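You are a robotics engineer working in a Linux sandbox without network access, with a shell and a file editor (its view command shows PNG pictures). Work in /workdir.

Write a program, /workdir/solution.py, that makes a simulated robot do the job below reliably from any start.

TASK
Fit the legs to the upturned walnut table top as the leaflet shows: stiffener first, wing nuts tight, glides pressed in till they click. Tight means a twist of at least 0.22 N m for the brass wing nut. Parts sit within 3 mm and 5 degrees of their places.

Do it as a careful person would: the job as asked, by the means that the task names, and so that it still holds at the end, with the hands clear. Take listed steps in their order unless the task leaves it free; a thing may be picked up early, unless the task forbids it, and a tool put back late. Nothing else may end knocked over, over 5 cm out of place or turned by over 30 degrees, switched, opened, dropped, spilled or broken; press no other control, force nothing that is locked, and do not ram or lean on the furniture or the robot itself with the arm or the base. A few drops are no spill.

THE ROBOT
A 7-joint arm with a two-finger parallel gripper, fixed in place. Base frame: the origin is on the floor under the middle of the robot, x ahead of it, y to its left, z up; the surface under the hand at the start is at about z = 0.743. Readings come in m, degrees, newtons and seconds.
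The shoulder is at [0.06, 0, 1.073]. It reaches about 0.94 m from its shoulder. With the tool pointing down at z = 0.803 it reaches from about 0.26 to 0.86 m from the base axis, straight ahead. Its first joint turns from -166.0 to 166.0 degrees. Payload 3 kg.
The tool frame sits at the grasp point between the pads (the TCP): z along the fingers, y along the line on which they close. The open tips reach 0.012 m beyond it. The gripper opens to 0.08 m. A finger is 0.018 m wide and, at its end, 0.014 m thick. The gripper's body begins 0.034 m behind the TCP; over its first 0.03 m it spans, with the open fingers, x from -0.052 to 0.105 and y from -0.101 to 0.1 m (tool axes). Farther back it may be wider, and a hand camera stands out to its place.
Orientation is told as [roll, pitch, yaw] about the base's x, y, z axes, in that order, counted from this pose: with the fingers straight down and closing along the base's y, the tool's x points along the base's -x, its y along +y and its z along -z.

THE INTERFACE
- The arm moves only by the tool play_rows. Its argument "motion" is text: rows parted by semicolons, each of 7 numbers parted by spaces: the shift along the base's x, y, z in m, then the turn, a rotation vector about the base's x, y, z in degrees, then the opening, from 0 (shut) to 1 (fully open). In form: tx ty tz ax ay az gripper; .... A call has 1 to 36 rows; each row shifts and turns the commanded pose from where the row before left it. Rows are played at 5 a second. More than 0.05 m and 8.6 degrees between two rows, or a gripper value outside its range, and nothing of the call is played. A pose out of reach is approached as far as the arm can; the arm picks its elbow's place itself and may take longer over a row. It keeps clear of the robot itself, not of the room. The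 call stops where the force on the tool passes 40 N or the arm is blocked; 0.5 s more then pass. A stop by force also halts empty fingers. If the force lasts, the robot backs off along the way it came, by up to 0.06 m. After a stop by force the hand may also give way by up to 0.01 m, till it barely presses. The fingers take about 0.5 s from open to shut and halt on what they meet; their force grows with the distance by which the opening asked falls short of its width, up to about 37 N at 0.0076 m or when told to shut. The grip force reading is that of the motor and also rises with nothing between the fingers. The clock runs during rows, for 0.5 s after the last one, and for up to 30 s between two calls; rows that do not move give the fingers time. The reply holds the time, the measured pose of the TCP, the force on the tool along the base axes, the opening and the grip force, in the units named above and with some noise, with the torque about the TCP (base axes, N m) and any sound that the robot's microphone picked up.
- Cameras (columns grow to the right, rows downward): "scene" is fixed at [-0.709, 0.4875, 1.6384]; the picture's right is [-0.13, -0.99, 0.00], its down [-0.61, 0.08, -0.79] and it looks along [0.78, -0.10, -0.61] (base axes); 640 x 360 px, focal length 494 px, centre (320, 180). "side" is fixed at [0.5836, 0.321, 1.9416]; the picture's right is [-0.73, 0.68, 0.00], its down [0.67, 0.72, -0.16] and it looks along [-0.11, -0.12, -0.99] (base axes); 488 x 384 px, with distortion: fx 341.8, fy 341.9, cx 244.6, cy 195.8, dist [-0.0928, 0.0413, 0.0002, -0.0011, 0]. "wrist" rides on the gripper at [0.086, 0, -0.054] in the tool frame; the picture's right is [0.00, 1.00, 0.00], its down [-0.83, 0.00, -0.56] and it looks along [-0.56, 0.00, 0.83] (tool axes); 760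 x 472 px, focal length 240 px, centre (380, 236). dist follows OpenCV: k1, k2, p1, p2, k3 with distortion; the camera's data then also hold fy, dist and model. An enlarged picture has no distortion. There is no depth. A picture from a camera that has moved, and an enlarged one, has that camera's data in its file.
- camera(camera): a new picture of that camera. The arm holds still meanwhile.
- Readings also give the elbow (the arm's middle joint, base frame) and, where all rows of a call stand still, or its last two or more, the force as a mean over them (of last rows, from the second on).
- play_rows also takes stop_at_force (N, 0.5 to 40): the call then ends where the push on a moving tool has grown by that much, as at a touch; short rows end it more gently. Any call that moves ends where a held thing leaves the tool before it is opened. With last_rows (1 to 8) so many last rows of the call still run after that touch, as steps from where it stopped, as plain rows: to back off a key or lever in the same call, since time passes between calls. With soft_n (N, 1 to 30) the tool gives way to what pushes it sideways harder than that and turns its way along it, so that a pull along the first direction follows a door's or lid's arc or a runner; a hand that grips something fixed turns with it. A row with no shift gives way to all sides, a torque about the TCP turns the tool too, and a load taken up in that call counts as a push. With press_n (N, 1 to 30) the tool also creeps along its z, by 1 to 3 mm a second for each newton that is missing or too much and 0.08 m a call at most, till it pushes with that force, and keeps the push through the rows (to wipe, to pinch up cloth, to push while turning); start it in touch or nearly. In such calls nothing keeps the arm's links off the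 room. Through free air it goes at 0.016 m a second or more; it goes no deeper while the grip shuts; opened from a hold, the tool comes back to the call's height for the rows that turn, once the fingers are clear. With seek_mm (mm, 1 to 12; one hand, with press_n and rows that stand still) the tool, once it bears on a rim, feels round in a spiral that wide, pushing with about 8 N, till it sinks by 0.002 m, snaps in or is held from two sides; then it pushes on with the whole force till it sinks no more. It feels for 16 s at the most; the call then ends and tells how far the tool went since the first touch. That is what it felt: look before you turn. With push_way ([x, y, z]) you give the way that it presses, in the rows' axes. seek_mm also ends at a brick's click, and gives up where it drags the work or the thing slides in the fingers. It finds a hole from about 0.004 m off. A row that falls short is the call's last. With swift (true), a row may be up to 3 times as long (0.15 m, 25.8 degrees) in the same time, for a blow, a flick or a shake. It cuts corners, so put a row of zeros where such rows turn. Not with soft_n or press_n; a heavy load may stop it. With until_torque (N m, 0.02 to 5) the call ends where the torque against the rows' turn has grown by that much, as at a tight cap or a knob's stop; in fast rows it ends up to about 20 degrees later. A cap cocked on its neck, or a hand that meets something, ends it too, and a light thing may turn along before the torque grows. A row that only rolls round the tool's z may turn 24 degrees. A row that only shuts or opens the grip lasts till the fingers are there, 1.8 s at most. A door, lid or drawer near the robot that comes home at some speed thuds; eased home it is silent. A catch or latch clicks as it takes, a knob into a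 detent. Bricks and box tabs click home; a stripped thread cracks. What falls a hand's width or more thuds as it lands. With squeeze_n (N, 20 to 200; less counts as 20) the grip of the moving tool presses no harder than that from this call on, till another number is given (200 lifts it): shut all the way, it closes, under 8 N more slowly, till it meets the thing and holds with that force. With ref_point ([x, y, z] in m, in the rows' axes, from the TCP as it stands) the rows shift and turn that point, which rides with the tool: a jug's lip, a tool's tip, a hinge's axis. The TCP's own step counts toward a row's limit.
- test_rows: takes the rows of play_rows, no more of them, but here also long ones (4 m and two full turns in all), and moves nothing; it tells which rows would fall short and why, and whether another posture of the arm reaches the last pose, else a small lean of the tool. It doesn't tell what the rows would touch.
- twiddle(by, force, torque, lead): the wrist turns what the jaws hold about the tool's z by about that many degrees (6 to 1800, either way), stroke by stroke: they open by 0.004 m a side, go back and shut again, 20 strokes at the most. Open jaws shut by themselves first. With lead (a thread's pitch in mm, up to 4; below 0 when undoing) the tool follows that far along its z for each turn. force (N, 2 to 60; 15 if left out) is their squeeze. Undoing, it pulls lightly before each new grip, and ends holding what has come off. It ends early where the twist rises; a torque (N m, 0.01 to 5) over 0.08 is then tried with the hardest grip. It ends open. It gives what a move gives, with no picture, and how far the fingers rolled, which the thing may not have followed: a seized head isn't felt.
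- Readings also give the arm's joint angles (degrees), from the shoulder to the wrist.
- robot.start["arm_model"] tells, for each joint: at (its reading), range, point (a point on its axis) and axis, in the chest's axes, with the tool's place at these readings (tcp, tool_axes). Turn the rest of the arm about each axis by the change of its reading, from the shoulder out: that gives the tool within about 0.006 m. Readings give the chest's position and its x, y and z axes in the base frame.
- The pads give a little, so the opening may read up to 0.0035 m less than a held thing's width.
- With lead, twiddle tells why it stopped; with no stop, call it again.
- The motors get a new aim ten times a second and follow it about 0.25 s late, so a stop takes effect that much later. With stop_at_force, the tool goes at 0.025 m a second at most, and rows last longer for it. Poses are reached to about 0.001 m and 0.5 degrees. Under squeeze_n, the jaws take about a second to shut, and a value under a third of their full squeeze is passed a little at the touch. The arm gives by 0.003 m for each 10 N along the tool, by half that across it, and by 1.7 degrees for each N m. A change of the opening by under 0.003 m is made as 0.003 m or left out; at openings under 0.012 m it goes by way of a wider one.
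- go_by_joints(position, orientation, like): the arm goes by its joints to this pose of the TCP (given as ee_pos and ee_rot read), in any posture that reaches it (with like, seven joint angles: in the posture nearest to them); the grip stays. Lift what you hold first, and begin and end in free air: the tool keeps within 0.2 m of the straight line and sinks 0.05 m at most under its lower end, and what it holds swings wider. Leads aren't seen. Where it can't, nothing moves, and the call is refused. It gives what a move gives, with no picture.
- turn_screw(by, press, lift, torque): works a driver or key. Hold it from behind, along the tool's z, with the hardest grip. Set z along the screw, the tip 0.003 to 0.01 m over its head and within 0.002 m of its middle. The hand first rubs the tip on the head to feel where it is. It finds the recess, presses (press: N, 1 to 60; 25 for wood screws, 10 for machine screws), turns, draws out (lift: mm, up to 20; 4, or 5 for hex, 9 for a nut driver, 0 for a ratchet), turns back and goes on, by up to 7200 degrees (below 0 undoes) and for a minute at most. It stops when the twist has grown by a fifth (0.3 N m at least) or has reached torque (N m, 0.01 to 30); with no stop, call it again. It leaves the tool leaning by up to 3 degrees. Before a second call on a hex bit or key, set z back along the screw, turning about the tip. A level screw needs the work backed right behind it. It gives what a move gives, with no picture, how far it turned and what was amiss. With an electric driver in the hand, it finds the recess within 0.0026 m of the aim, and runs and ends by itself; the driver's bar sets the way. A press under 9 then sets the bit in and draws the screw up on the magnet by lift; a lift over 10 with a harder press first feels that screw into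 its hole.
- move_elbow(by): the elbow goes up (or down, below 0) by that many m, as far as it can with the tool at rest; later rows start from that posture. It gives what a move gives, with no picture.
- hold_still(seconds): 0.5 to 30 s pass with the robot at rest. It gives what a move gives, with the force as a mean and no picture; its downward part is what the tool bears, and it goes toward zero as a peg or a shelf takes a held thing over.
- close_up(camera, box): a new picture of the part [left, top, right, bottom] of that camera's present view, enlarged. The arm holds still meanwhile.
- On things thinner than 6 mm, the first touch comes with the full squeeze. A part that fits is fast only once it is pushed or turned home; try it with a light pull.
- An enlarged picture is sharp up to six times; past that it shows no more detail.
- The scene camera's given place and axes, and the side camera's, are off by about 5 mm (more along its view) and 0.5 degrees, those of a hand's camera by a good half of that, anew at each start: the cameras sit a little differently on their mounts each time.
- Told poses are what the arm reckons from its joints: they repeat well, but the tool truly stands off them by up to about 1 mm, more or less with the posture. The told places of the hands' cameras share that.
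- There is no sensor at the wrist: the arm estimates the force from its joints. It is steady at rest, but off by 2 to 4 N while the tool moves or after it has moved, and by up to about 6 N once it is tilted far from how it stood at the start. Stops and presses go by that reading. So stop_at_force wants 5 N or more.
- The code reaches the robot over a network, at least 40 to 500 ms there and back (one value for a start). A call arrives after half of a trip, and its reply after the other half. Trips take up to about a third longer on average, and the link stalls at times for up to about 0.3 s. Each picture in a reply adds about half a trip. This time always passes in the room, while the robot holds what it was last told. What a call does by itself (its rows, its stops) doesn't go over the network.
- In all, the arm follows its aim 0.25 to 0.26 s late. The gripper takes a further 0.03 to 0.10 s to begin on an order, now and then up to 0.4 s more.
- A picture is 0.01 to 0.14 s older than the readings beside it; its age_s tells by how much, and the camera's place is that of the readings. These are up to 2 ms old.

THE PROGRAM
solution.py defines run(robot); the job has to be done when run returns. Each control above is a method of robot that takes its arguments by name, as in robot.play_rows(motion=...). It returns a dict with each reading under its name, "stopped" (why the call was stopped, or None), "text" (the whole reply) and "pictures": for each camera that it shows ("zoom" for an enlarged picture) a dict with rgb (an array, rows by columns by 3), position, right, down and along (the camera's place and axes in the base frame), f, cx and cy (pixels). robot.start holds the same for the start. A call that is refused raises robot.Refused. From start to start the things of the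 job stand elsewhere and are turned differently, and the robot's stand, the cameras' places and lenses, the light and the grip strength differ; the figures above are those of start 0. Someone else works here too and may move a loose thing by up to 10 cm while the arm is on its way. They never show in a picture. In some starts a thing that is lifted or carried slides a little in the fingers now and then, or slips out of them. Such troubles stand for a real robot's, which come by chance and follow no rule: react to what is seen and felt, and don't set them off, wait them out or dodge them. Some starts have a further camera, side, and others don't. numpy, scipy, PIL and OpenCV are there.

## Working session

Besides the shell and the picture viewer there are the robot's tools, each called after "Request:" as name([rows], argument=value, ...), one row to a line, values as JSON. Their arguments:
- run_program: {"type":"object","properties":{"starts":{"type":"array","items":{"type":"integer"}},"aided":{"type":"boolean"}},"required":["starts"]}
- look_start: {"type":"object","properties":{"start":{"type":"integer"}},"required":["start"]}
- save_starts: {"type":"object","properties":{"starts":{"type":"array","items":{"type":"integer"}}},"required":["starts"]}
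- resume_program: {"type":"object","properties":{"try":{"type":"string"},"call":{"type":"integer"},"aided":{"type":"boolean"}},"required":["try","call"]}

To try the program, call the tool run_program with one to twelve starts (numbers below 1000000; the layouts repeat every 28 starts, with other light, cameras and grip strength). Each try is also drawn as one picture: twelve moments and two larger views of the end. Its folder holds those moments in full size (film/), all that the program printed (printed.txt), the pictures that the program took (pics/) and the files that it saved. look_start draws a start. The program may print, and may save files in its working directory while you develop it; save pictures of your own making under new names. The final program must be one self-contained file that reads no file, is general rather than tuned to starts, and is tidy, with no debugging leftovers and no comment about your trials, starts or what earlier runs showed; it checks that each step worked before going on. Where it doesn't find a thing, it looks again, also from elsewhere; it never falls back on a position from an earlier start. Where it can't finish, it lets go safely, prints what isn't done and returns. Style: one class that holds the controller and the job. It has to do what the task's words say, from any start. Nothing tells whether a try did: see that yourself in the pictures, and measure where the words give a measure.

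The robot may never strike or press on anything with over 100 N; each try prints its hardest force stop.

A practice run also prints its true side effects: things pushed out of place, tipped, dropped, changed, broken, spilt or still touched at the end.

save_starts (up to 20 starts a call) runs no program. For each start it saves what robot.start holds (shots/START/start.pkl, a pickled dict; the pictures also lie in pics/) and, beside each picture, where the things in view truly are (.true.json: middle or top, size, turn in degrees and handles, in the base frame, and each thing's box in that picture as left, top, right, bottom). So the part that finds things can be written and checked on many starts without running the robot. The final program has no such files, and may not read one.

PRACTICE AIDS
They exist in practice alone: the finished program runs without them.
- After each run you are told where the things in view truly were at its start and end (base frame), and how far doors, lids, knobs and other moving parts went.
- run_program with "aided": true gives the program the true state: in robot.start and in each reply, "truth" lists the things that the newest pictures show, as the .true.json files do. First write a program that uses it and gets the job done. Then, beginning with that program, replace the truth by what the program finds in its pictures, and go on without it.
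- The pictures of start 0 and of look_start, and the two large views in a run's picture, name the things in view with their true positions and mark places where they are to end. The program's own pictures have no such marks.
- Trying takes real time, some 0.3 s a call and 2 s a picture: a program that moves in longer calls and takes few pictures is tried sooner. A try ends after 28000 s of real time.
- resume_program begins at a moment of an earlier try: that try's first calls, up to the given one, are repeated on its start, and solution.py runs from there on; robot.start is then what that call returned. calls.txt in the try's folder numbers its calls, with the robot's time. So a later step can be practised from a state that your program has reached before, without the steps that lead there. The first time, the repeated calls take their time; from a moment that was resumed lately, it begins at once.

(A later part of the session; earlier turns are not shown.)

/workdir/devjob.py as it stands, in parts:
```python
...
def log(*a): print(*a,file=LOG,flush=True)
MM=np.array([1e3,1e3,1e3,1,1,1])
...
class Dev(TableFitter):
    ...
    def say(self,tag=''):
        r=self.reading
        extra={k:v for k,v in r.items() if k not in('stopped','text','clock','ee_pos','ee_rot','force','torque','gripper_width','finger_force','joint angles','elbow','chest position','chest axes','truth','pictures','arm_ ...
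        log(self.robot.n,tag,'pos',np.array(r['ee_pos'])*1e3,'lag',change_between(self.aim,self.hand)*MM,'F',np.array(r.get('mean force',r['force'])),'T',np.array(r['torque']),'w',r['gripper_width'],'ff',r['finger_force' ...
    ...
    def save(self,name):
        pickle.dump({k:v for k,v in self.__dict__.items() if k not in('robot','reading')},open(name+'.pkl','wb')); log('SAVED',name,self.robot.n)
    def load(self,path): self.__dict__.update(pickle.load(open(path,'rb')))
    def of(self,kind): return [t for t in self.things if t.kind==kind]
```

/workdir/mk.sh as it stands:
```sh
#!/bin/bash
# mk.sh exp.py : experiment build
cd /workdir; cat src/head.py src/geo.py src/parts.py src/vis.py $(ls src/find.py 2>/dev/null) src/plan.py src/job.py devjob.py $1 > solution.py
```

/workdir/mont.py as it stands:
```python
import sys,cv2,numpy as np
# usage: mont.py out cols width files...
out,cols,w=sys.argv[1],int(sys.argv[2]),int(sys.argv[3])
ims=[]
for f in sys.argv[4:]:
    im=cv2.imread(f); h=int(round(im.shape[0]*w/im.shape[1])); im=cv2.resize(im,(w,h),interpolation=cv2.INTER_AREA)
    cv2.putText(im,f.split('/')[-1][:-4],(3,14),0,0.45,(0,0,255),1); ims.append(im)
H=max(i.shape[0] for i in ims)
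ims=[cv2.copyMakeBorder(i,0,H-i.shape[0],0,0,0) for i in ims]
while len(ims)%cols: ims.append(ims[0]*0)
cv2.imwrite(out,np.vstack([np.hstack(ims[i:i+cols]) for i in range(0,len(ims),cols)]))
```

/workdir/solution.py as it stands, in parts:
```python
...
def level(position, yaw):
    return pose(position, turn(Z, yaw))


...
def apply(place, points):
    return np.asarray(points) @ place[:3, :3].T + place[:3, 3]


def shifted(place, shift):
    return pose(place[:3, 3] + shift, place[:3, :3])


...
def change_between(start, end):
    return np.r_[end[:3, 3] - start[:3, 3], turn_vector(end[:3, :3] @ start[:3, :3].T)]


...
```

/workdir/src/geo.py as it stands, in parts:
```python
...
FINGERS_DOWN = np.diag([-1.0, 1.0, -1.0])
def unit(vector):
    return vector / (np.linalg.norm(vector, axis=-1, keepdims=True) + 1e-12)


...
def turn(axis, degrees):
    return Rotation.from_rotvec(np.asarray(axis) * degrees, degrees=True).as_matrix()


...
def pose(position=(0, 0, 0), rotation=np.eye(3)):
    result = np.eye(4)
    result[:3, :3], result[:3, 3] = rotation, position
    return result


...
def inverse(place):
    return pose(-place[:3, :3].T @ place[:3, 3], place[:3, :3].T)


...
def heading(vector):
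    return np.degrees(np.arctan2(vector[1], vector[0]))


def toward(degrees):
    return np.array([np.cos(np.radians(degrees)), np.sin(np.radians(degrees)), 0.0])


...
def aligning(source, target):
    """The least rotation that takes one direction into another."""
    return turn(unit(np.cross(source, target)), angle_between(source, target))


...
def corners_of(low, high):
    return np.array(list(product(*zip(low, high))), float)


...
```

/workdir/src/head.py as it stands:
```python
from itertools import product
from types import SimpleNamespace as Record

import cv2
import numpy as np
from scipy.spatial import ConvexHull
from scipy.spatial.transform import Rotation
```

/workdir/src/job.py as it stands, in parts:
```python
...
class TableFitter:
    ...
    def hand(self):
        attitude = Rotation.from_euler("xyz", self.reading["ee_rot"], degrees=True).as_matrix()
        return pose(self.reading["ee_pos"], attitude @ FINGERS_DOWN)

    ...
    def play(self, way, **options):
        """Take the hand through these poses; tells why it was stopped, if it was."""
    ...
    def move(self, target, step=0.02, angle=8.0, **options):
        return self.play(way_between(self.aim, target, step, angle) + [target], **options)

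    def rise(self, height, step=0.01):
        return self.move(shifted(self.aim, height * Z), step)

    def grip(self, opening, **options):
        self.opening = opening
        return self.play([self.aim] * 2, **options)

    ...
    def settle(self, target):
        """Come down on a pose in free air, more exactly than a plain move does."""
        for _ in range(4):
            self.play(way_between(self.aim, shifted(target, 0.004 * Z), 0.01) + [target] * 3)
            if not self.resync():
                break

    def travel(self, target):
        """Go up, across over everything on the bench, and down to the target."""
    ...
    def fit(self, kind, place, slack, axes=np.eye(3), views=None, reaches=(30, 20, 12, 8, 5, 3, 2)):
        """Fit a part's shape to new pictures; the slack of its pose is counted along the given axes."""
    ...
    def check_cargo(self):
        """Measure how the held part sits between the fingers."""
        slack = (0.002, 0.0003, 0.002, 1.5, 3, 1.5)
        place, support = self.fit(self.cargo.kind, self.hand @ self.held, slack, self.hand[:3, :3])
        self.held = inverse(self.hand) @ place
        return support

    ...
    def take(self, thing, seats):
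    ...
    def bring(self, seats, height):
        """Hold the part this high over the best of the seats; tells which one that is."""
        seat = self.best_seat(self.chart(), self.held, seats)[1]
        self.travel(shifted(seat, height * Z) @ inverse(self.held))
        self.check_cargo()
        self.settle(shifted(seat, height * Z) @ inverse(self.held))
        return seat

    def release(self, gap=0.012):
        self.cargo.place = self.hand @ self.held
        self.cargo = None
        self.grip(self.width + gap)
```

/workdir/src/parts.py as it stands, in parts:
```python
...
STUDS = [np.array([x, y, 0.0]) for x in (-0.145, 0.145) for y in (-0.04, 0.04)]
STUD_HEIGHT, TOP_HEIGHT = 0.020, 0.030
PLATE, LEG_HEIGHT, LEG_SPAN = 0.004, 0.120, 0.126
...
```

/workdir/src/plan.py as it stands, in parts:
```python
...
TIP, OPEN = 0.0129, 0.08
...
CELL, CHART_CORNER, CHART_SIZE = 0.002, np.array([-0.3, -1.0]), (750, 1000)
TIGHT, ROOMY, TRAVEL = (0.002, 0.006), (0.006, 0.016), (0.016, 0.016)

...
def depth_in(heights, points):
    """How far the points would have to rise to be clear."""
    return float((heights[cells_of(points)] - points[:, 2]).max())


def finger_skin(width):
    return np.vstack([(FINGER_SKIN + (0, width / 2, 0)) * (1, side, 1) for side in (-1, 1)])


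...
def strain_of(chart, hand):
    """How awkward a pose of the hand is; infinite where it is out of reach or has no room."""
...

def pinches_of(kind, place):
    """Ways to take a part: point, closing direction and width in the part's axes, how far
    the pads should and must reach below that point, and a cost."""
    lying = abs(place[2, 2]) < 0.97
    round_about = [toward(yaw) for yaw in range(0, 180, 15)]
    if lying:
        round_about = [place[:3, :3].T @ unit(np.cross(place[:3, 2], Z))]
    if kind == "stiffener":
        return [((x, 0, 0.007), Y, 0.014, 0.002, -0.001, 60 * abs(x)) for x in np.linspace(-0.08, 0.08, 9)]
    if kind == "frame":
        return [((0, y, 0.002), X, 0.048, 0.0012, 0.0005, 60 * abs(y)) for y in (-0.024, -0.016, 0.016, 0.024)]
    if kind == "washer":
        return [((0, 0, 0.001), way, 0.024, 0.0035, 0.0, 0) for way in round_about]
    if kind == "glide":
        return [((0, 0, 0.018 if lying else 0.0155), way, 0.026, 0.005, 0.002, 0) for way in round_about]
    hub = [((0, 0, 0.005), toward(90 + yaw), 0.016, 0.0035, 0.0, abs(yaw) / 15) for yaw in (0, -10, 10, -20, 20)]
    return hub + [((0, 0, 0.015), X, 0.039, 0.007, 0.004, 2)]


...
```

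```bash
cd /workdir/runs/009_start2; cat log.txt; ls dbg; python3 /workdir/mont.py /tmp/a.png 3 520 dbg/*
```

```text
calib [ 0.07  0.08  1.2   0.05 -0.03  0.02] [-2.6  -2.76  1.59  0.01 -0.04  0.1 ] 0.9448558688163757
20 free pos [ 499.7 -164.9  920. ] lag [-0.3   0.1  -0.   -0.02  0.1  -0.2 ] F [-0.01  0.86 -0.36] T [-0.03  0.05  0.09] w 0.08 ff 0.1  
24 fit stiffener  [-0.16 -0.38 -0.24  0.    0.    0.32] sup 0.88
34 fit stiffener held [-0.05  0.07  1.97  0.21 -0.73  0.05] sup 0.92
35 held pos [ 535.4 -384.6  789.3] lag [-0.2  -0.3  -0.4  -0.08  0.17  0.07] F [-0.41  0.91 -4.77] T [-0.14  0.12 -0.1 ] w 0.0138 ff 31.9  
39 fit stiffener held [-0.67 -0.15 -1.25 -0.47  0.84 -0.04] sup 0.77
SAVED s1 41
42 down pos [499.8 -61.3 795.4] lag [-0.2   0.2  -0.3   0.09  0.   -0.02] F [-1.36  0.15 -4.01] T [-0.28 -0.12  0.01] w 0.0138 ff 32.0  
    [-0.2   0.24  8.79  0.13 -0.   -0.02]
43 down pos [499.6 -61.3 794.1] lag [-0.4   0.2  -0.6   0.09  0.   -0.02] F [-1.32  0.79 -4.25] T [-0.34 -0.14  0.03] w 0.0138 ff 32.0  
    [-0.4   0.24  7.49  0.13 -0.   -0.02]
44 down pos [500.  -61.  793.2] lag [ 0.    0.5  -0.5   0.09  0.   -0.02] F [-0.75  0.53 -4.87] T [-0.3  -0.02 -0.02] w 0.0138 ff 32.1  
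    [-0.    0.54  6.59  0.13 -0.   -0.02]
45 down pos [499.7 -61.2 792. ] lag [-0.3   0.3  -0.7   0.09  0.   -0.02] F [-0.26 -0.15 -5.08] T [-0.24  0.03 -0.01] w 0.0138 ff 31.6  
    [-0.3   0.34  5.39  0.13 -0.   -0.02]
46 down pos [499.6 -61.2 791.8] lag [-0.4   0.3   0.1   0.09  0.   -0.02] F [-0.27 -0.16 -5.05] T [-0.19  0.01  0.01] w 0.0138 ff 31.9  
    [-0.4   0.34  5.19  0.13 -0.   -0.02]
47 down pos [499.4 -61.3 790.6] lag [-0.6   0.2  -0.1   0.09  0.   -0.02] F [-0.31  0.4  -5.08] T [-0.26  0.02  0.02] w 0.0138 ff 31.8  
    [-0.6   0.24  3.99  0.13 -0.   -0.02]
48 down pos [499.4 -61.3 789.6] lag [-0.6   0.2  -0.1   0.09  0.   -0.02] F [-0.33  0.76 -4.57] T [-0.3   0.05  0.01] w 0.0138 ff 31.7  
    [-0.6   0.24  2.99  0.13 -0.   -0.02]
49 down pos [499.6 -61.3 788. ] lag [-0.4   0.2  -0.7   0.09  0.   -0.02] F [-0.55  1.3  -5.06] T [-0.35  0.01  0.03] w 0.0138 ff 31.7  
    [-0.4   0.24  1.39  0.13 -0.   -0.02]
50 down pos [499.6 -61.3 787.8] lag [-0.4   0.2   0.1   0.09  0.   -0.02] F [-0.63  1.43 -4.93] T [-0.38  0.03  0.05] w 0.0138 ff 32.0  
    [-0.4   0.24  1.19  0.13 -0.   -0.02]
51 down pos [499.5 -61.  786.8] lag [-0.5   0.5   0.1   0.39  0.   -0.02] F [-1.38  0.29 -3.21] T [-0.07 -0.09 -0.01] w 0.0138 ff 32.6  
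    [-0.5   0.64  0.41  0.43 -0.   -0.02]
53 open pos [499.7 -61.4 786.3] lag [-0.3   0.1  -0.4  -0.11 -0.29 -0.07] F [-0.2   0.15  0.03] T [-0.05  0.08  0.08] w 0.0257 ff 0.1  
57 fit stiffener  [ 0.24 -0.11 -0.38 -0.03  0.11  0.17] sup 0.92
SAVED s2 57
0024_stiffener0.jpg
0024_stiffener1.jpg
0024_stiffener2.jpg
0034_stiffener0.jpg
0034_stiffener1.jpg
0034_stiffener2.jpg
0039_stiffener0.jpg
0039_stiffener1.jpg
0039_stiffener2.jpg
0052_in.jpg
0057_stiffener0.jpg
0057_stiffener1.jpg
0057_stiffener2.jpg
```

View /tmp/a.png

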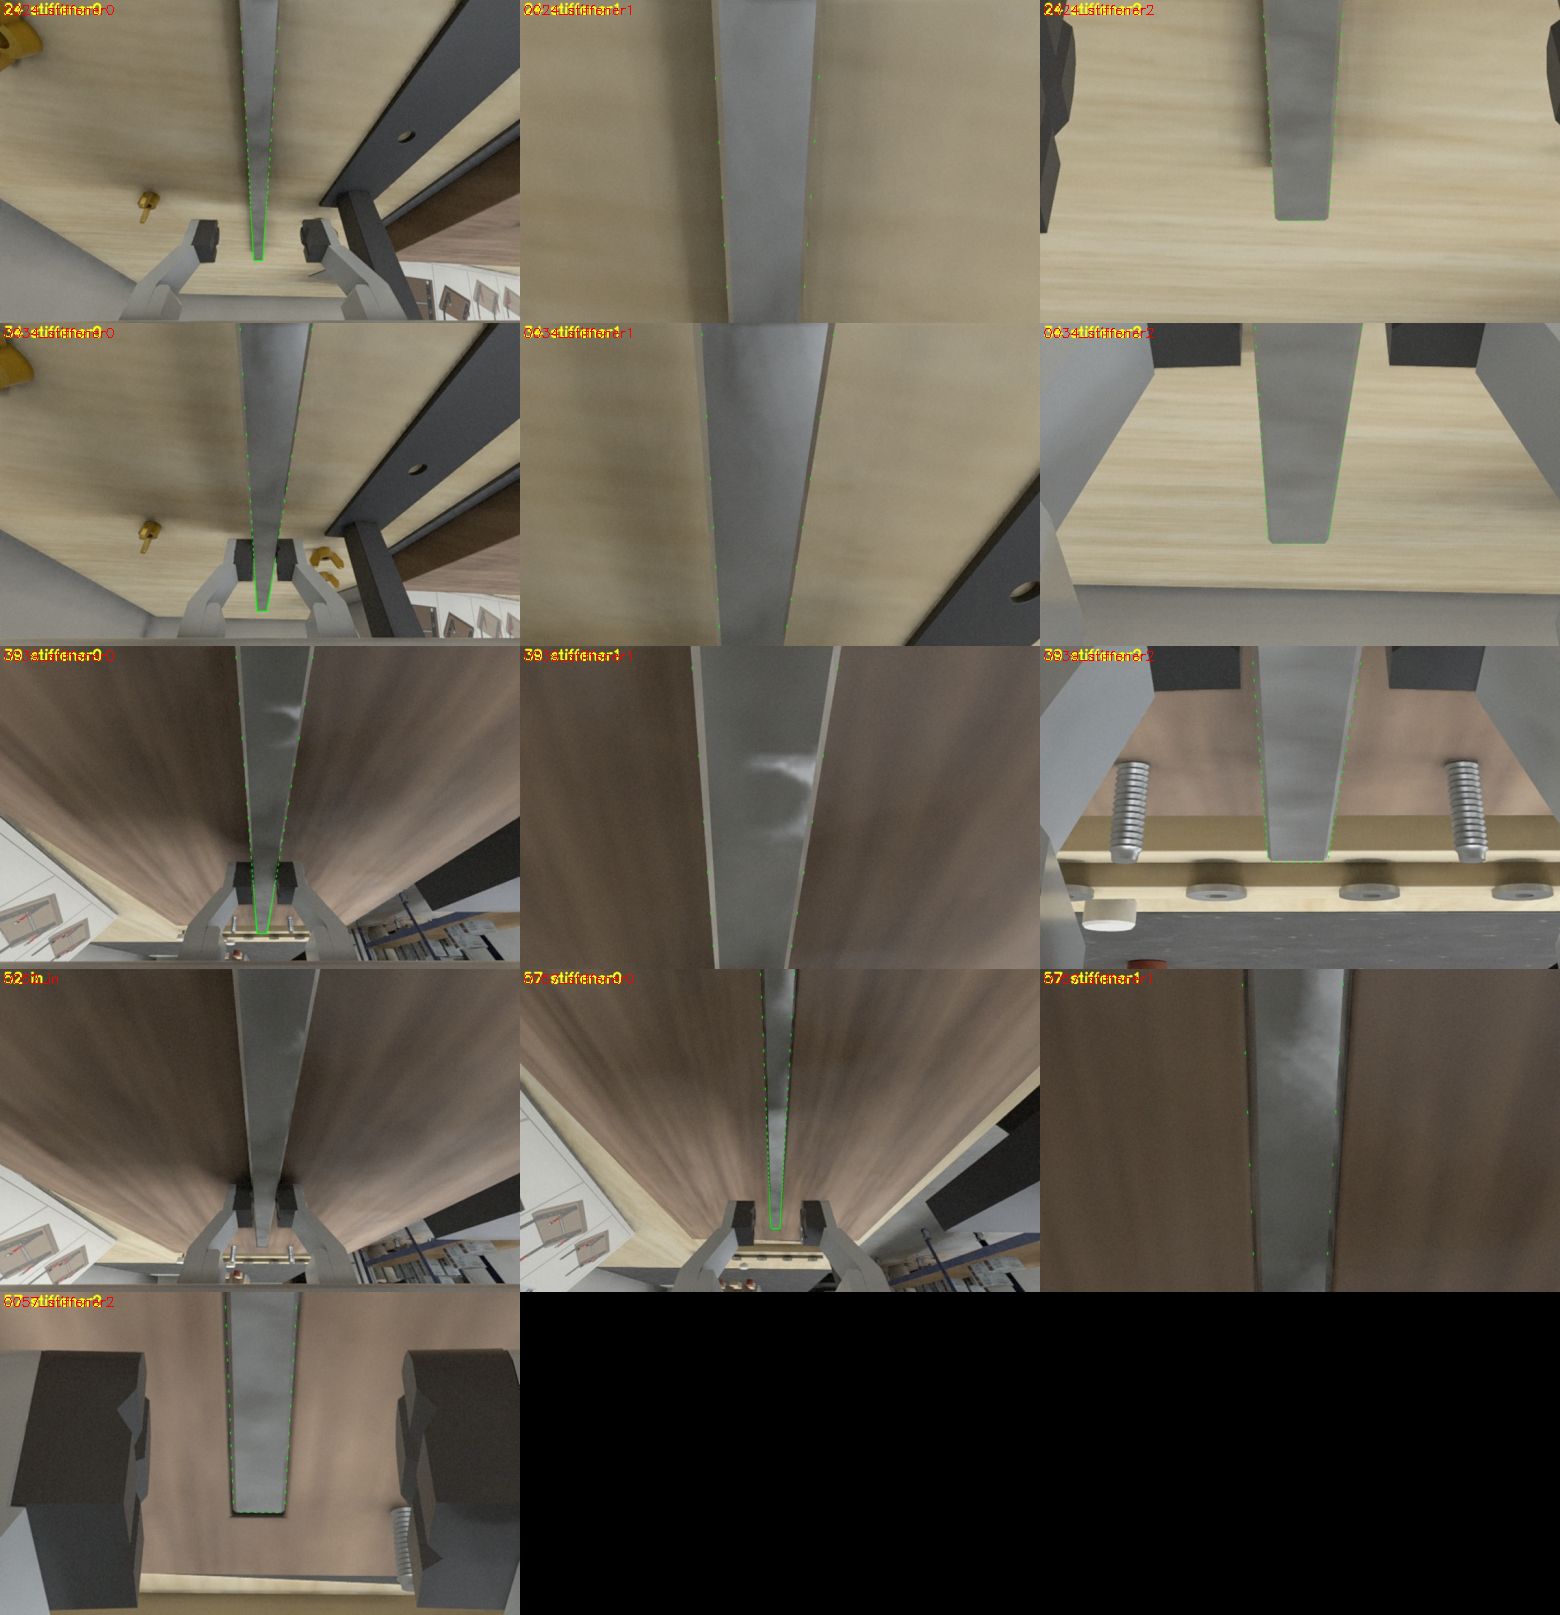

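```bash
cd /workdir; sed -i 's/STUD_HEIGHT, TOP_HEIGHT = 0.020, 0.030/STUD_HEIGHT, TOP_HEIGHT = 0.020, 0.031/' src/parts.py
cat > /tmp/e2.py <<'EOF'
def lower(c,n,seat,st=0.001):
    for k in range(n):
        c.play([shifted(c.aim,-Z*st)]*3); c.say('down'); log('   ',change_between(seat,c.hand@c.held)*MM)
def run(robot):
    c=Dev(robot); c.load('/workdir/runs/009_start2/s2.pkl'); c.robot.n=57
    c.of('stiffener')[0].place=c.top@level((0,0,-0.014),0)
    for t in c.things:
        if t.kind!='stiffener': t.place[2,3]-=0.001
    for x in (-0.145,0.145):
        fr=min(c.of('frame'),key=lambda t:np.linalg.norm(t.place[:3,3]-apply(c.top,(x*2,0,0))))
        seats=[c.top@level((x,0,0),y) for y in(0,180)]
        c.take(fr,seats); c.play([c.aim]*5); c.say('held')
        seat=c.bring(seats,0.026)
        lower(c,12,seat,0.002); lower(c,2,seat)
        c.release(); c.rise(0.04)
        fr.place,_=c.fit('frame',seat,(0.002,0.002,0.002,1,1,1))
    c.save('s3')
    for st,w in zip(STUDS,c.of('washer')):
        seats=[c.top@level(st+Z*0.008,y) for y in range(0,360,15)]
        c.take(w,seats); c.say('held')
        seat=c.bring(seats,0.017)
        lower(c,8,seat,0.002)
        c.release(); c.rise(0.03)
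        w.place,_=c.fit('washer',shifted(seat,-0.004*Z),(0.001,0.001,0.002,2,2,0))
    c.save('s4')
    nut=c.of('nut')[0]
    seats=[c.top@level(STUDS[1]+Z*0.006,y) for y in range(0,360,15)]
    c.take(nut,seats); c.say('held')
    seat=c.bring(seats,0.019)
    c.save('s5')
    lower(c,9,seat)
    c.check_cargo()
EOF
./mk.sh /tmp/e2.py
```

```text
(no output)
```

Request:
resume_program(try="009_start2", call=57)

```text
start 2: the program crashed; ended at 86 s after 13 calls; force stops 0; side effects: tb frame0 is still touched; picture: runs/010_start2/film.png
truly, at the start (base frame, m): steel stiffener middle [0.576, -0.378, 0.747], turned 8.0 degrees; steel leg frame middle [0.491, 0.252, 0.8], turned -96.0 degrees; steel leg frame middle [0.452, -0.293, 0.8], turned -89.0 degrees; wide washer middle [0.41, 0.332, 0.767], turned -90.0 degrees; wide washer middle [0.47, 0.332, 0.767], turned -90.0 degrees; wide washer middle [0.53, 0.332, 0.767], turned -90.0 degrees; wide washer middle [0.59, 0.332, 0.767], turned -90.0 degrees; brass wing nut middle [0.466, -0.502, 0.75], turned -39.0 degrees; white glide middle [0.71, 0.395, 0.75], turned 121.0 degrees; brass wing nut middle [0.589, -0.48, 0.75], turned -17.0 degrees; white glide middle [0.321, 0.309, 0.75], turned 0.0 degrees; brass wing nut middle [0.615, -0.302, 0.75], turned 90.0 degrees; white glide middle [0.346, 0.368, 0.75], turned -92.0 degrees; brass wing nut middle [0.691, -0.27, 0.75], turned 123.0 degrees; white glide middle [0.59, 0.471, 0.75], turned 146.0 degrees; walnut table top middle [0.5, -0.02, 0.766], turned -90.0 degrees
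truly, at the end (base frame, m): steel stiffener middle [0.5, -0.021, 0.764], turned 90.0 degrees; steel leg frame middle [0.522, 0.208, 0.826], turned -143.0 degrees; steel leg frame middle [0.452, -0.293, 0.8], turned -89.0 degrees; wide washer middle [0.41, 0.334, 0.767], turned -90.0 degrees; wide washer middle [0.47, 0.334, 0.767], turned -91.0 degrees; wide washer middle [0.53, 0.333, 0.767], turned -91.0 degrees; wide washer middle [0.59, 0.333, 0.767], turned -91.0 degrees; brass wing nut middle [0.466, -0.502, 0.75], turned -39.0 degrees; white glide middle [0.71, 0.395, 0.75], turned 121.0 degrees; brass wing nut middle [0.589, -0.48, 0.75], turned -17.0 degrees; white glide middle [0.321, 0.309, 0.75], turned 0.0 degrees; brass wing nut middle [0.615, -0.302, 0.75], turned 90.0 degrees; white glide middle [0.346, 0.368, 0.75], turned -92.0 degrees; brass wing nut middle [0.691, -0.27, 0.75], turned 123.0 degrees; white glide middle [0.59, 0.471, 0.75], turned 146.0 degrees; walnut table top middle [0.5, -0.02, 0.766], turned -90.0 degrees
Traceback (most recent call last):
  File "solution.py", line 742, in run
    seat=c.bring(seats,0.026)
  File "solution.py", line 657, in bring
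    self.travel(shifted(seat, height * Z) @ inverse(self.held))
    ~~~~~~~~~~~^^^^^^^^^^^^^^^^^^^^^^^^^^^^^^^^^^^^^^^^^^^^^^^^
  File "solution.py", line 563, in travel
    raise Setback(stopped)
<run_path>.Setback: stopped in row 7: the held thing left the tool; the commanded pose is now the measured one
```

```bash
cd /workdir/runs/010_start2; cat log.txt; ls dbg film; python3 /workdir/mont.py /tmp/a.png 3 520 dbg/*
```

```text
61 fit frame  [ 0.03  0.17  0.03  0.    0.   -0.11] sup 0.93
68 fit frame held [ 0.12 -0.22  3.72 -0.52 -8.31 -0.06] sup 0.67
69 held pos [515.3 249.4 783.7] lag [ 0.4  -0.2  -0.2  -0.36  0.05 -0.17] F [-2.05 -0.08 -4.56] T [ 0.05 -0.05  0.  ] w 0.0475 ff 31.6  
70 STOP pos [524.8 141.2 821.9] lag [0. 0. 0. 0. 0. 0.] F [-1.6  1.1  0.3] T [ 0.02 -0.02  0.21] w 0.0 ff 24.6 stopped in row 7: the held thing left the tool; the commanded pose is now the measured one {'stopped in row 7': 'the held thing left the tool; the commanded pose is now the measured one'}
dbg:
0061_frame0.jpg
0061_frame1.jpg
0061_frame2.jpg
0068_frame0.jpg
0068_frame1.jpg
0068_frame2.jpg

film:
00_0s.png
01_7s.png
02_19s.png
03_24s.png
04_31s.png
05_42s.png
06_50s.png
07_62s.png
08_67s.png
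09_75s.png
10_86s.png
11_86s.png
```

View /tmp/a.png

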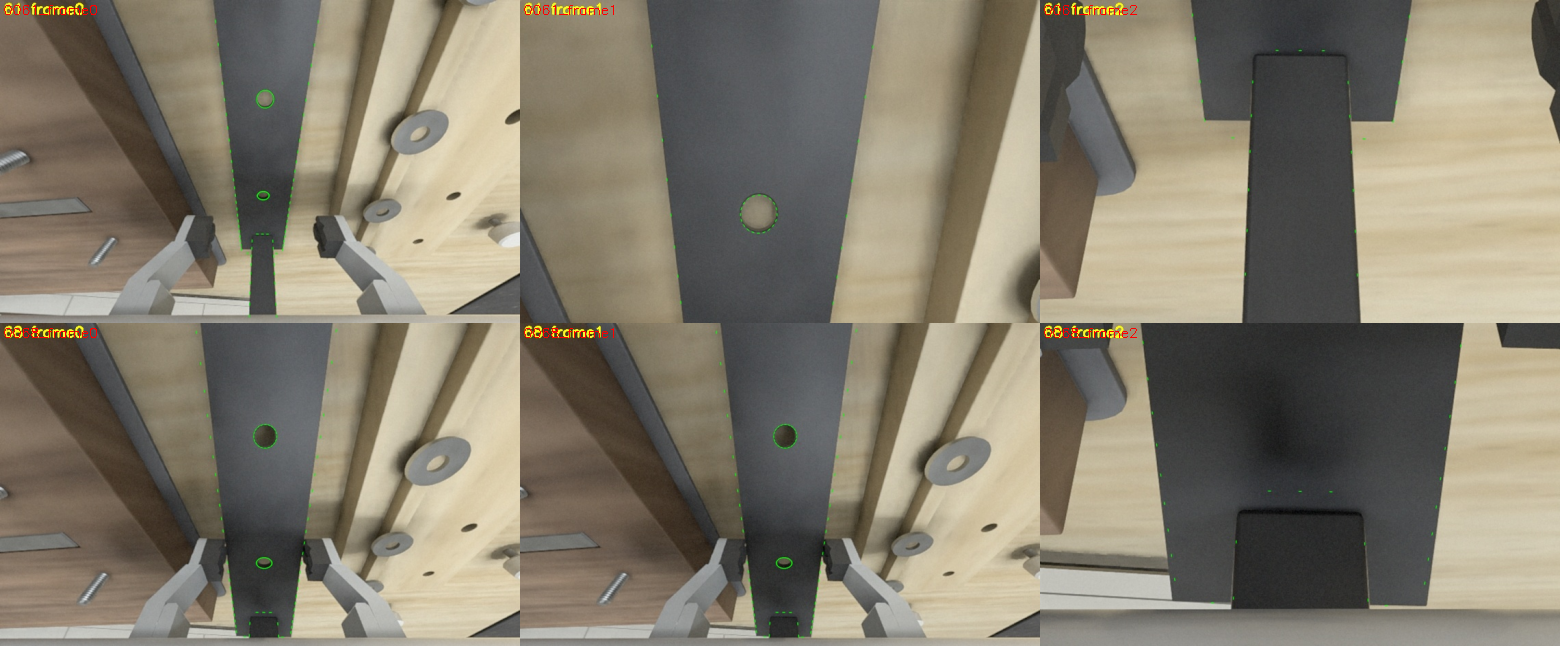

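```bash
cd /workdir; cat > /tmp/e3.py <<'EOF'
def run(robot):
    c=Dev(robot); c.load('/workdir/runs/009_start2/s2.pkl'); c.robot.n=57
    c.of('stiffener')[0].place=c.top@level((0,0,-0.014),0)
    for t in c.things:
        if t.kind!='stiffener': t.place[2,3]-=0.001
    fr=min(c.of('frame'),key=lambda t:np.linalg.norm(t.place[:3,3]-apply(c.top,(-0.3,0,0))))
    def trial(G,w,tag,touch=False):
        c.opening=w+0.02
        c.travel(shifted(fr.place@G,Z*0.04))
        fr.place,_=c.fit('frame',fr.place,(0.003,0.003,0.0003,0,0,3))
        c.settle(shifted(fr.place@G,Z*0.035)); c.move(fr.place@G,0.005)
        if touch: c.move(shifted(c.aim,-Z*0.005),0.0005,stop_at_force=5); c.say('touch')
        c.grip(0.0); c.say(tag+' shut'); c.cargo=fr; c.held=inverse(c.hand)@fr.place; h0=c.held.copy(); a0=c.aim
        c.rise(0.008,0.002); c.say('8mm')
        for k in range(3):
            if k==1: c.rise(0.012,0.004)
            c.play([c.aim]*15); c.say('held')
            place,_=c.fit('frame',c.hand@c.held,(0.003,0.003,0.003,3,3,3)); c.held=inverse(c.hand)@place
            log('  slip',change_between(c.hand@h0,place)*MM)
        c.move(shifted(a0,Z*0.001),0.002); c.release(); c.rise(0.04)
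        fr.place=level(np.r_[fr.place[:2,3],c.bench],heading(fr.place[:3,0]))
    s=1 if fr.place[0,1]<0 else -1   # near leg
    y=lambda z:0.108+(z-0.004)*0.018/0.104
    trial(pose((0,s*y(0.097),0.097),turn(X,-s*9.8)@FINGERS_DOWN),0.022,'legdeep')
    trial(pose((0,s*0.126,0.117),FINGERS_DOWN),0.022,'legcap')
    trial(pose((0,-s*0.010,0.015),turn(Z,-s*90)@FINGERS_DOWN),0.048,'plate',True)
EOF
./mk.sh /tmp/e3.py
```

```text
(no output)
```

Request:
resume_program(try="009_start2", call=57)

```text
start 2: the program ran to its end; ended at 182 s after 79 calls; force stops 0; side effects: none; picture: runs/011_start2/film.png
truly, at the start (base frame, m): steel stiffener middle [0.576, -0.378, 0.747], turned 8.0 degrees; steel leg frame middle [0.491, 0.252, 0.8], turned -96.0 degrees; steel leg frame middle [0.452, -0.293, 0.8], turned -89.0 degrees; wide washer middle [0.41, 0.332, 0.767], turned -90.0 degrees; wide washer middle [0.47, 0.332, 0.767], turned -90.0 degrees; wide washer middle [0.53, 0.332, 0.767], turned -90.0 degrees; wide washer middle [0.59, 0.332, 0.767], turned -90.0 degrees; brass wing nut middle [0.466, -0.502, 0.75], turned -39.0 degrees; white glide middle [0.71, 0.395, 0.75], turned 121.0 degrees; brass wing nut middle [0.589, -0.48, 0.75], turned -17.0 degrees; white glide middle [0.321, 0.309, 0.75], turned 0.0 degrees; brass wing nut middle [0.615, -0.302, 0.75], turned 90.0 degrees; white glide middle [0.346, 0.368, 0.75], turned -92.0 degrees; brass wing nut middle [0.691, -0.27, 0.75], turned 123.0 degrees; white glide middle [0.59, 0.471, 0.75], turned 146.0 degrees; walnut table top middle [0.5, -0.02, 0.766], turned -90.0 degrees
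truly, at the end (base frame, m): steel stiffener middle [0.5, -0.021, 0.764], turned 90.0 degrees; steel leg frame middle [0.49, 0.252, 0.8], turned -96.0 degrees; steel leg frame middle [0.452, -0.293, 0.8], turned -89.0 degrees; wide washer middle [0.41, 0.332, 0.767], turned -90.0 degrees; wide washer middle [0.47, 0.332, 0.767], turned -90.0 degrees; wide washer middle [0.53, 0.332, 0.767], turned -90.0 degrees; wide washer middle [0.59, 0.332, 0.767], turned -90.0 degrees; brass wing nut middle [0.466, -0.502, 0.75], turned -39.0 degrees; white glide middle [0.71, 0.395, 0.75], turned 121.0 degrees; brass wing nut middle [0.589, -0.48, 0.75], turned -17.0 degrees; white glide middle [0.321, 0.309, 0.75], turned 0.0 degrees; brass wing nut middle [0.615, -0.302, 0.75], turned 90.0 degrees; white glide middle [0.346, 0.368, 0.75], turned -92.0 degrees; brass wing nut middle [0.691, -0.27, 0.75], turned 123.0 degrees; white glide middle [0.59, 0.471, 0.75], turned 146.0 degrees; fittings holder middle [0.5, 0.36, 0.753], turned -90.0 degrees
```

```bash
cd /workdir/runs/011_start2; cat log.txt; python3 /workdir/mont.py /tmp/a.png 4 400 dbg/*0.jpg
```

```text
61 fit frame  [-0.4  -0.67  0.17  0.    0.   -0.08] sup 0.84
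64 legdeep shut pos [367.3 264.5 837.5] lag [ 0.1   0.    0.1  -0.05  0.08  0.03] F [-0.41  1.63  1.  ] T [-0.07  0.21  0.05] w 0.0215 ff 32.0  
65 8mm pos [367.2 264.4 842.2] lag [ 0.   -0.1  -3.2   0.04  0.87  0.03] F [ 0.5  1.  -5.3] T [ 0.07  0.56 -0.11] w 0.0215 ff 32.3  
66 held pos [367.  264.5 842.6] lag [-0.2   0.   -2.8   0.04  0.87  0.03] F [ 0.03  1.65 -4.93] T [-0.02  0.5  -0.14] w 0.0215 ff 32.0  
69 fit frame held [-0.7   0.66 -0.37 -0.05  0.38 -0.1 ] sup 0.78
  slip [-0.7   0.66 -0.37 -0.05  0.38 -0.1 ]
71 held pos [367.8 264.7 857.5] lag [ 0.6   0.2   0.1  -0.05  0.08  0.13] F [-1.08  1.03 -5.35] T [0.13 0.51 0.05] w 0.0215 ff 32.4  
74 fit frame held [-0.15 -0.19 -0.48  0.07  0.11  0.11] sup 0.78
  slip [-0.85  0.47 -0.86  0.02  0.49  0.02]
75 held pos [367.8 264.8 857.5] lag [ 0.6   0.3   0.1  -0.05  0.08  0.13] F [-1.04  1.01 -5.34] T [0.11 0.51 0.04] w 0.0217 ff 31.8  
78 fit frame held [-0.09 -0.02 -0.12 -0.02  0.06 -0.01] sup 0.80
  slip [-0.93  0.44 -0.98  0.    0.54  0.01]
85 fit frame  [ 0.35 -0.59 -0.03  0.    0.   -0.1 ] sup 0.77
90 legcap shut pos [364.9 264.5 858. ] lag [-0.1   0.    0.8  -0.03  0.02  0.12] F [ 0.03  1.16 -0.22] T [-0.04  0.    0.08] w 0.022 ff 31.8  
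91 8mm pos [365.1 264.6 864.7] lag [ 0.1   0.1  -0.5   0.02  0.51  0.02] F [-1.   1.9 -4.2] T [-0.03  0.28  0.04] w 0.022 ff 32.2  
92 held pos [365.1 264.6 864.7] lag [ 0.1   0.1  -0.5   0.02  0.51  0.02] F [-0.97  1.81 -3.96] T [-0.05  0.29  0.05] w 0.022 ff 32.1  
95 fit frame held [-1.71  0.55 -2.09  0.28  0.76  0.21] sup 0.75
  slip [-1.71  0.55 -2.09  0.28  0.76  0.21]
97 held pos [364.8 264.5 877.6] lag [-0.2   0.    0.4  -0.14 -0.07 -0.08] F [-0.08  1.15 -6.11] T [ 0.04  0.49 -0.03] w 0.0227 ff 32.1  
100 fit frame held [-7.43  1.23 -7.46  0.23  3.63 -0.17] sup 0.75
  slip [-9.12  1.78 -9.57  0.52  4.39  0.03]
101 held pos [364.8 264.5 877.6] lag [-0.2   0.    0.4  -0.14 -0.07 -0.08] F [-0.14  1.14 -6.11] T [0.05 0.47 0.  ] w 0.0227 ff 31.6  
104 fit frame held [-0.03 -0.03 -0.05  0.   -0.    0.01] sup 0.75
  slip [-9.15  1.75 -9.62  0.52  4.39  0.04]
112 fit frame  [2.59 0.35 0.   0.   0.   0.11] sup 0.70
118 STOP pos [495.7 251.9 752.4] lag [0. 0. 0. 0. 0. 0.] F [-1.3  2.1  0.5] T [-0.21 -0.09  0.11] w 0.068 ff 0.1 stopped in row 10: the force on the tool changed by as much as was asked; the commanded pose now lies on the r {'stopped in row 10': "the force on the tool changed by as much as was asked; the commanded pose now lies on the row's line, as far along as the tool got"}
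118 touch pos [495.7 251.9 752.4] lag [0. 0. 0. 0. 0. 0.] F [-1.3  2.1  0.5] T [-0.21 -0.09  0.11] w 0.068 ff 0.1 stopped in row 10: the force on the tool changed by as much as was asked; the commanded pose now lies on the r {'stopped in row 10': "the force on the tool changed by as much as was asked; the commanded pose now lies on the row's line, as far along as the tool got"}
119 plate shut pos [495.7 251.6 752.4] lag [ 0.   -0.3   0.   -0.1   0.01 -0.1 ] F [-0.85  1.59  0.33] T [-0.14 -0.05  0.14] w 0.0478 ff 31.6  
120 8mm pos [495.7 252.2 760.6] lag [ 0.    0.3   0.2  -0.1   0.01 -0.1 ] F [-0.6  0.7 -6.2] T [-0.01 -0.01 -0.04] w 0.0478 ff 31.6  
121 held pos [495.8 252.3 760.6] lag [ 0.1   0.4   0.2  -0.1   0.01 -0.1 ] F [-0.53  0.64 -6.02] T [-0.01 -0.02 -0.01] w 0.0478 ff 31.8  
124 fit frame held [ 4.71 -0.5   0.11 -0.51 -0.09 -0.08] sup 0.88
  slip [ 4.71 -0.5   0.11 -0.51 -0.09 -0.08]
126 held pos [495.9 251.8 772.3] lag [ 0.2  -0.1  -0.1  -0.1   0.01 -0.  ] F [-1.16  2.18 -5.8 ] T [-0.19 -0.1  -0.03] w 0.0478 ff 31.9  
129 fit frame held [-0.46  0.05 -0.03  0.08 -0.02  0.  ] sup 0.86
  slip [ 4.26 -0.45  0.08 -0.43 -0.1  -0.08]
130 held pos [495.9 251.8 772.3] lag [ 0.2  -0.1  -0.1  -0.1   0.01 -0.1 ] F [-1.15  2.19 -5.77] T [-0.16 -0.09 -0.05] w 0.0478 ff 31.6  
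133 fit frame held [ 0.03 -0.01 -0.    0.06 -0.01  0.  ] sup 0.85
  slip [ 4.29 -0.47  0.07 -0.36 -0.11 -0.08]
```

View /tmp/a.png

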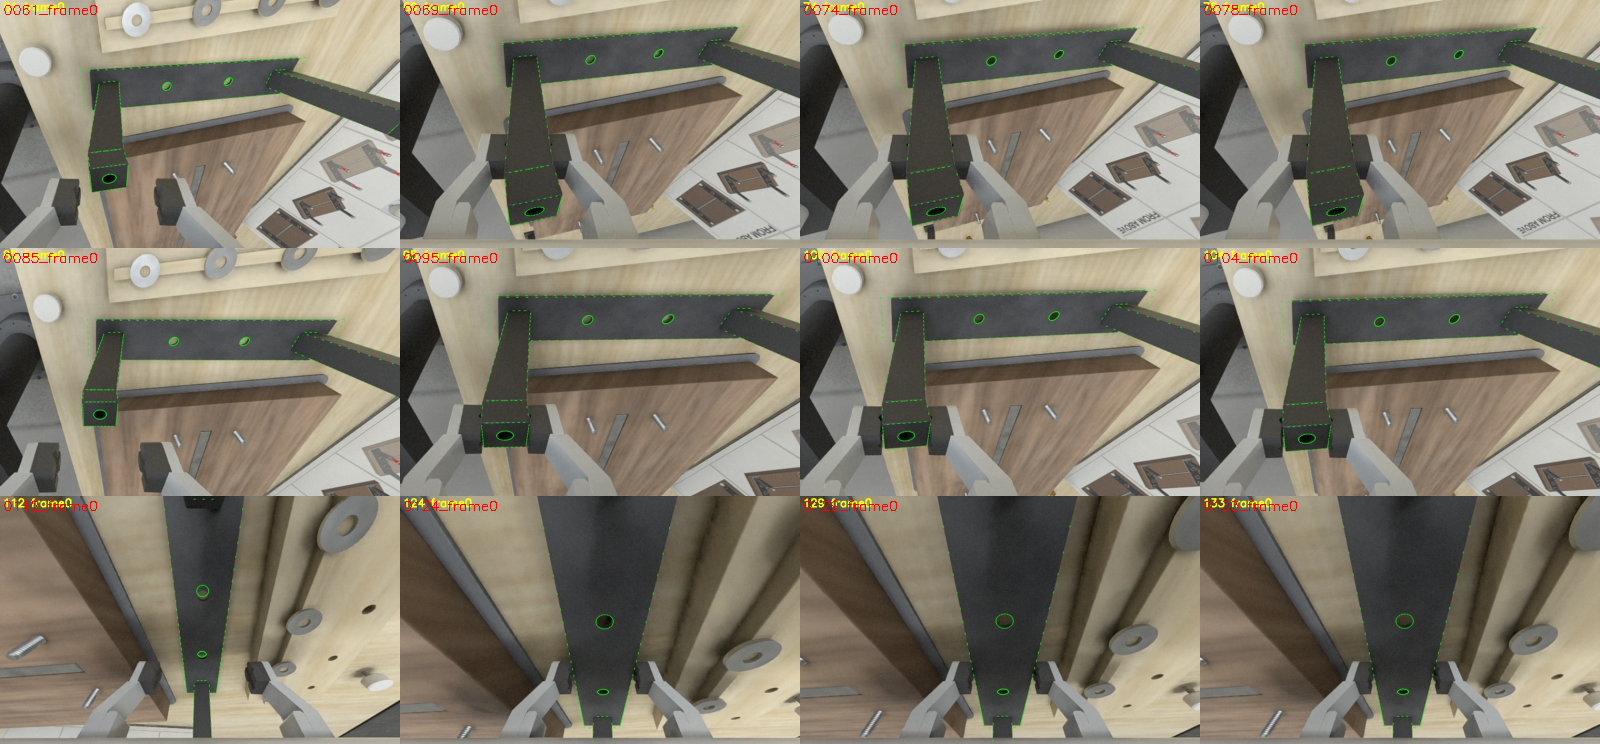

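```bash
cd /workdir; python3 - <<'EOF'
p=open('src/plan.py').read()
i=p.index('def pinches_of')
p=p[:i]+'''def pinch(point, closing, width, wanted, needed, cost=0.0, gap=0.014):
    """A way to take a part: the point and the closing direction in its axes, its width there,
    how far the pads should and must reach below that point, and how much wider they open."""
    return Record(point=point, closing=closing, width=width, wanted=wanted, needed=needed, cost=cost, gap=gap)


def pinches_of(kind, place):
    if kind == "stiffener":
        return [pinch((x, 0, 0.007), Y, 0.014, 0.002, -0.001, 60 * abs(x)) for x in np.linspace(-0.08, 0.08, 9)]
    if kind == "frame":
        return [pinch((0, side * 0.1232, 0.092), turn(X, -9.8 * side) @ Y, 0.022, 0.014, 0.012, gap=0.024)
                for side in (-1, 1)]
    lying = abs(place[2, 2]) < 0.97
    across = [toward(yaw) for yaw in range(0, 180, 15)]
    if lying:
        across = [place[:3, :3].T @ unit(np.cross(place[:3, 2], Z))]
    if kind == "washer":
        return [pinch((0, 0, 0.001), way, 0.024, 0.0035, 0.0) for way in across]
    if kind == "glide":
        return [pinch((0, 0, 0.018 if lying else 0.0155), way, 0.026, 0.005, 0.002) for way in across]
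    return [pinch((0, 0, 0.015), X, 0.039, 0.007, 0.004, 2),
            *(pinch((0, 0, 0.005), toward(90 + yaw), 0.016, 0.0035, 0.0, abs(yaw) / 15) for yaw in range(-20, 21, 10))]


def grips_on(thing, chart, others):
    """All poses in which the hand can take a thing, given the charts with and without that thing."""
    found = []
    for way in pinches_of(thing.kind, thing.place):
        point, closing = apply(thing.place, way.point), thing.place[:3, :3] @ way.closing
        if abs(closing[2]) > 0.35:
            continue
        fingers, roll = finger_skin(way.width + way.gap), aligning(closing * (1, 1, 0), closing)
        for side, lean in product((-90, 90), LEANS):
            rotation = roll @ turn(Z, heading(closing) + side) @ turn(Y, lean) @ FINGERS_DOWN
            hand = pose(point - rotation @ (0, 0, 0.0038), rotation)
            tips = apply(hand, corners_of((-0.009, 0, TIP), (0.009, 0, TIP)))[:, 2].min()
            reach = way.wanted + 0.003 * abs(np.sin(np.radians(lean)))
            hand = shifted(hand, hand[:3, 2] * (point[2] - reach - tips) / hand[2, 2] if thing.kind == "frame"
                           else Z * (point[2] - reach - tips))
            lift = max(0.0, depth_in(others[TIGHT[0]], apply(hand, fingers)) + 0.0007)
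            if reach - lift < way.needed:
                continue
            hand = shifted(hand, lift * Z)
            cost = way.cost + strain_of(chart, hand) + 1.5 * (depth_in(others[ROOMY[0]], apply(hand, fingers)) > 0)
            if np.isfinite(cost):
                found.append(Record(hand=hand, width=way.width, opening=way.width + way.gap, cost=cost))
    return found


'''
p=p.replace('''            hand = shifted(hand, hand[:3, 2] * (point[2] - reach - tips) / hand[2, 2] if thing.kind == "frame"
                           else Z * (point[2] - reach - tips))
''','''            hand = shifted(hand, roll[:, 2] * (point[2] - reach - tips))
''')
p=p.replace("TIGHT, ROOMY, TRAVEL =","LEANS = (0, 10, -10, 20, -20, 30, -30, 38, -38, 45, -45, 50, -50)\nTIGHT, ROOMY, TRAVEL =")
open('src/plan.py','w').write(p)
EOF
sed -i 's/lower(c,12,seat,0.002); lower(c,2,seat)/lower(c,13,seat,0.002)/' /tmp/e2.py; ./mk.sh /tmp/e2.py
```

```text
(no output)
```

Request:
resume_program(try="009_start2", call=57)

```text
start 2: the program ran to its end; ended at 362 s after 211 calls; force stops 0; side effects: tb nut0 is still touched; picture: runs/012_start2/film.png
truly, at the start (base frame, m): steel stiffener middle [0.576, -0.378, 0.747], turned 8.0 degrees; steel leg frame middle [0.491, 0.252, 0.8], turned -96.0 degrees; steel leg frame middle [0.452, -0.293, 0.8], turned -89.0 degrees; wide washer middle [0.41, 0.332, 0.767], turned -90.0 degrees; wide washer middle [0.47, 0.332, 0.767], turned -90.0 degrees; wide washer middle [0.53, 0.332, 0.767], turned -90.0 degrees; wide washer middle [0.59, 0.332, 0.767], turned -90.0 degrees; brass wing nut middle [0.466, -0.502, 0.75], turned -39.0 degrees; white glide middle [0.71, 0.395, 0.75], turned 121.0 degrees;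 brass wing nut middle [0.589, -0.48, 0.75], turned -17.0 degrees; white glide middle [0.321, 0.309, 0.75], turned 0.0 degrees; brass wing nut middle [0.615, -0.302, 0.75], turned 90.0 degrees; white glide middle [0.346, 0.368, 0.75], turned -92.0 degrees; brass wing nut middle [0.691, -0.27, 0.75], turned 123.0 degrees; white glide middle [0.59, 0.471, 0.75], turned 146.0 degrees; walnut table top middle [0.5, -0.02, 0.766], turned -90.0 degrees
truly, at the end (base frame, m): steel stiffener middle [0.5, -0.021, 0.764], turned 90.0 degrees; steel leg frame middle [0.5, 0.125, 0.831], turned -90.0 degrees; steel leg frame middle [0.499, -0.165, 0.831], turned 90.0 degrees; wide washer middle [0.46, 0.125, 0.776], turned -150.0 degrees; wide washer middle [0.54, 0.125, 0.776], turned -60.0 degrees; wide washer middle [0.46, -0.165, 0.776], turned -60.0 degrees; wide washer middle [0.54, -0.165, 0.776], turned -75.0 degrees; brass wing nut middle [0.54, 0.125, 0.797], turned 45.0 degrees; white glide middle [0.71, 0.395, 0.75], turned 121.0 degrees; brass wing nut middle [0.589, -0.48, 0.75], turned -17.0 degrees; white glide middle [0.321, 0.309, 0.75], turned 0.0 degrees; brass wing nut middle [0.615, -0.302, 0.75], turned 90.0 degrees; white glide middle [0.346, 0.368, 0.75], turned -92.0 degrees; brass wing nut middle [0.691, -0.27, 0.75], turned 123.0 degrees; white glide middle [0.59, 0.471, 0.75], turned 146.0 degrees; walnut table top middle [0.5, -0.02, 0.766], turned -90.0 degrees
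```

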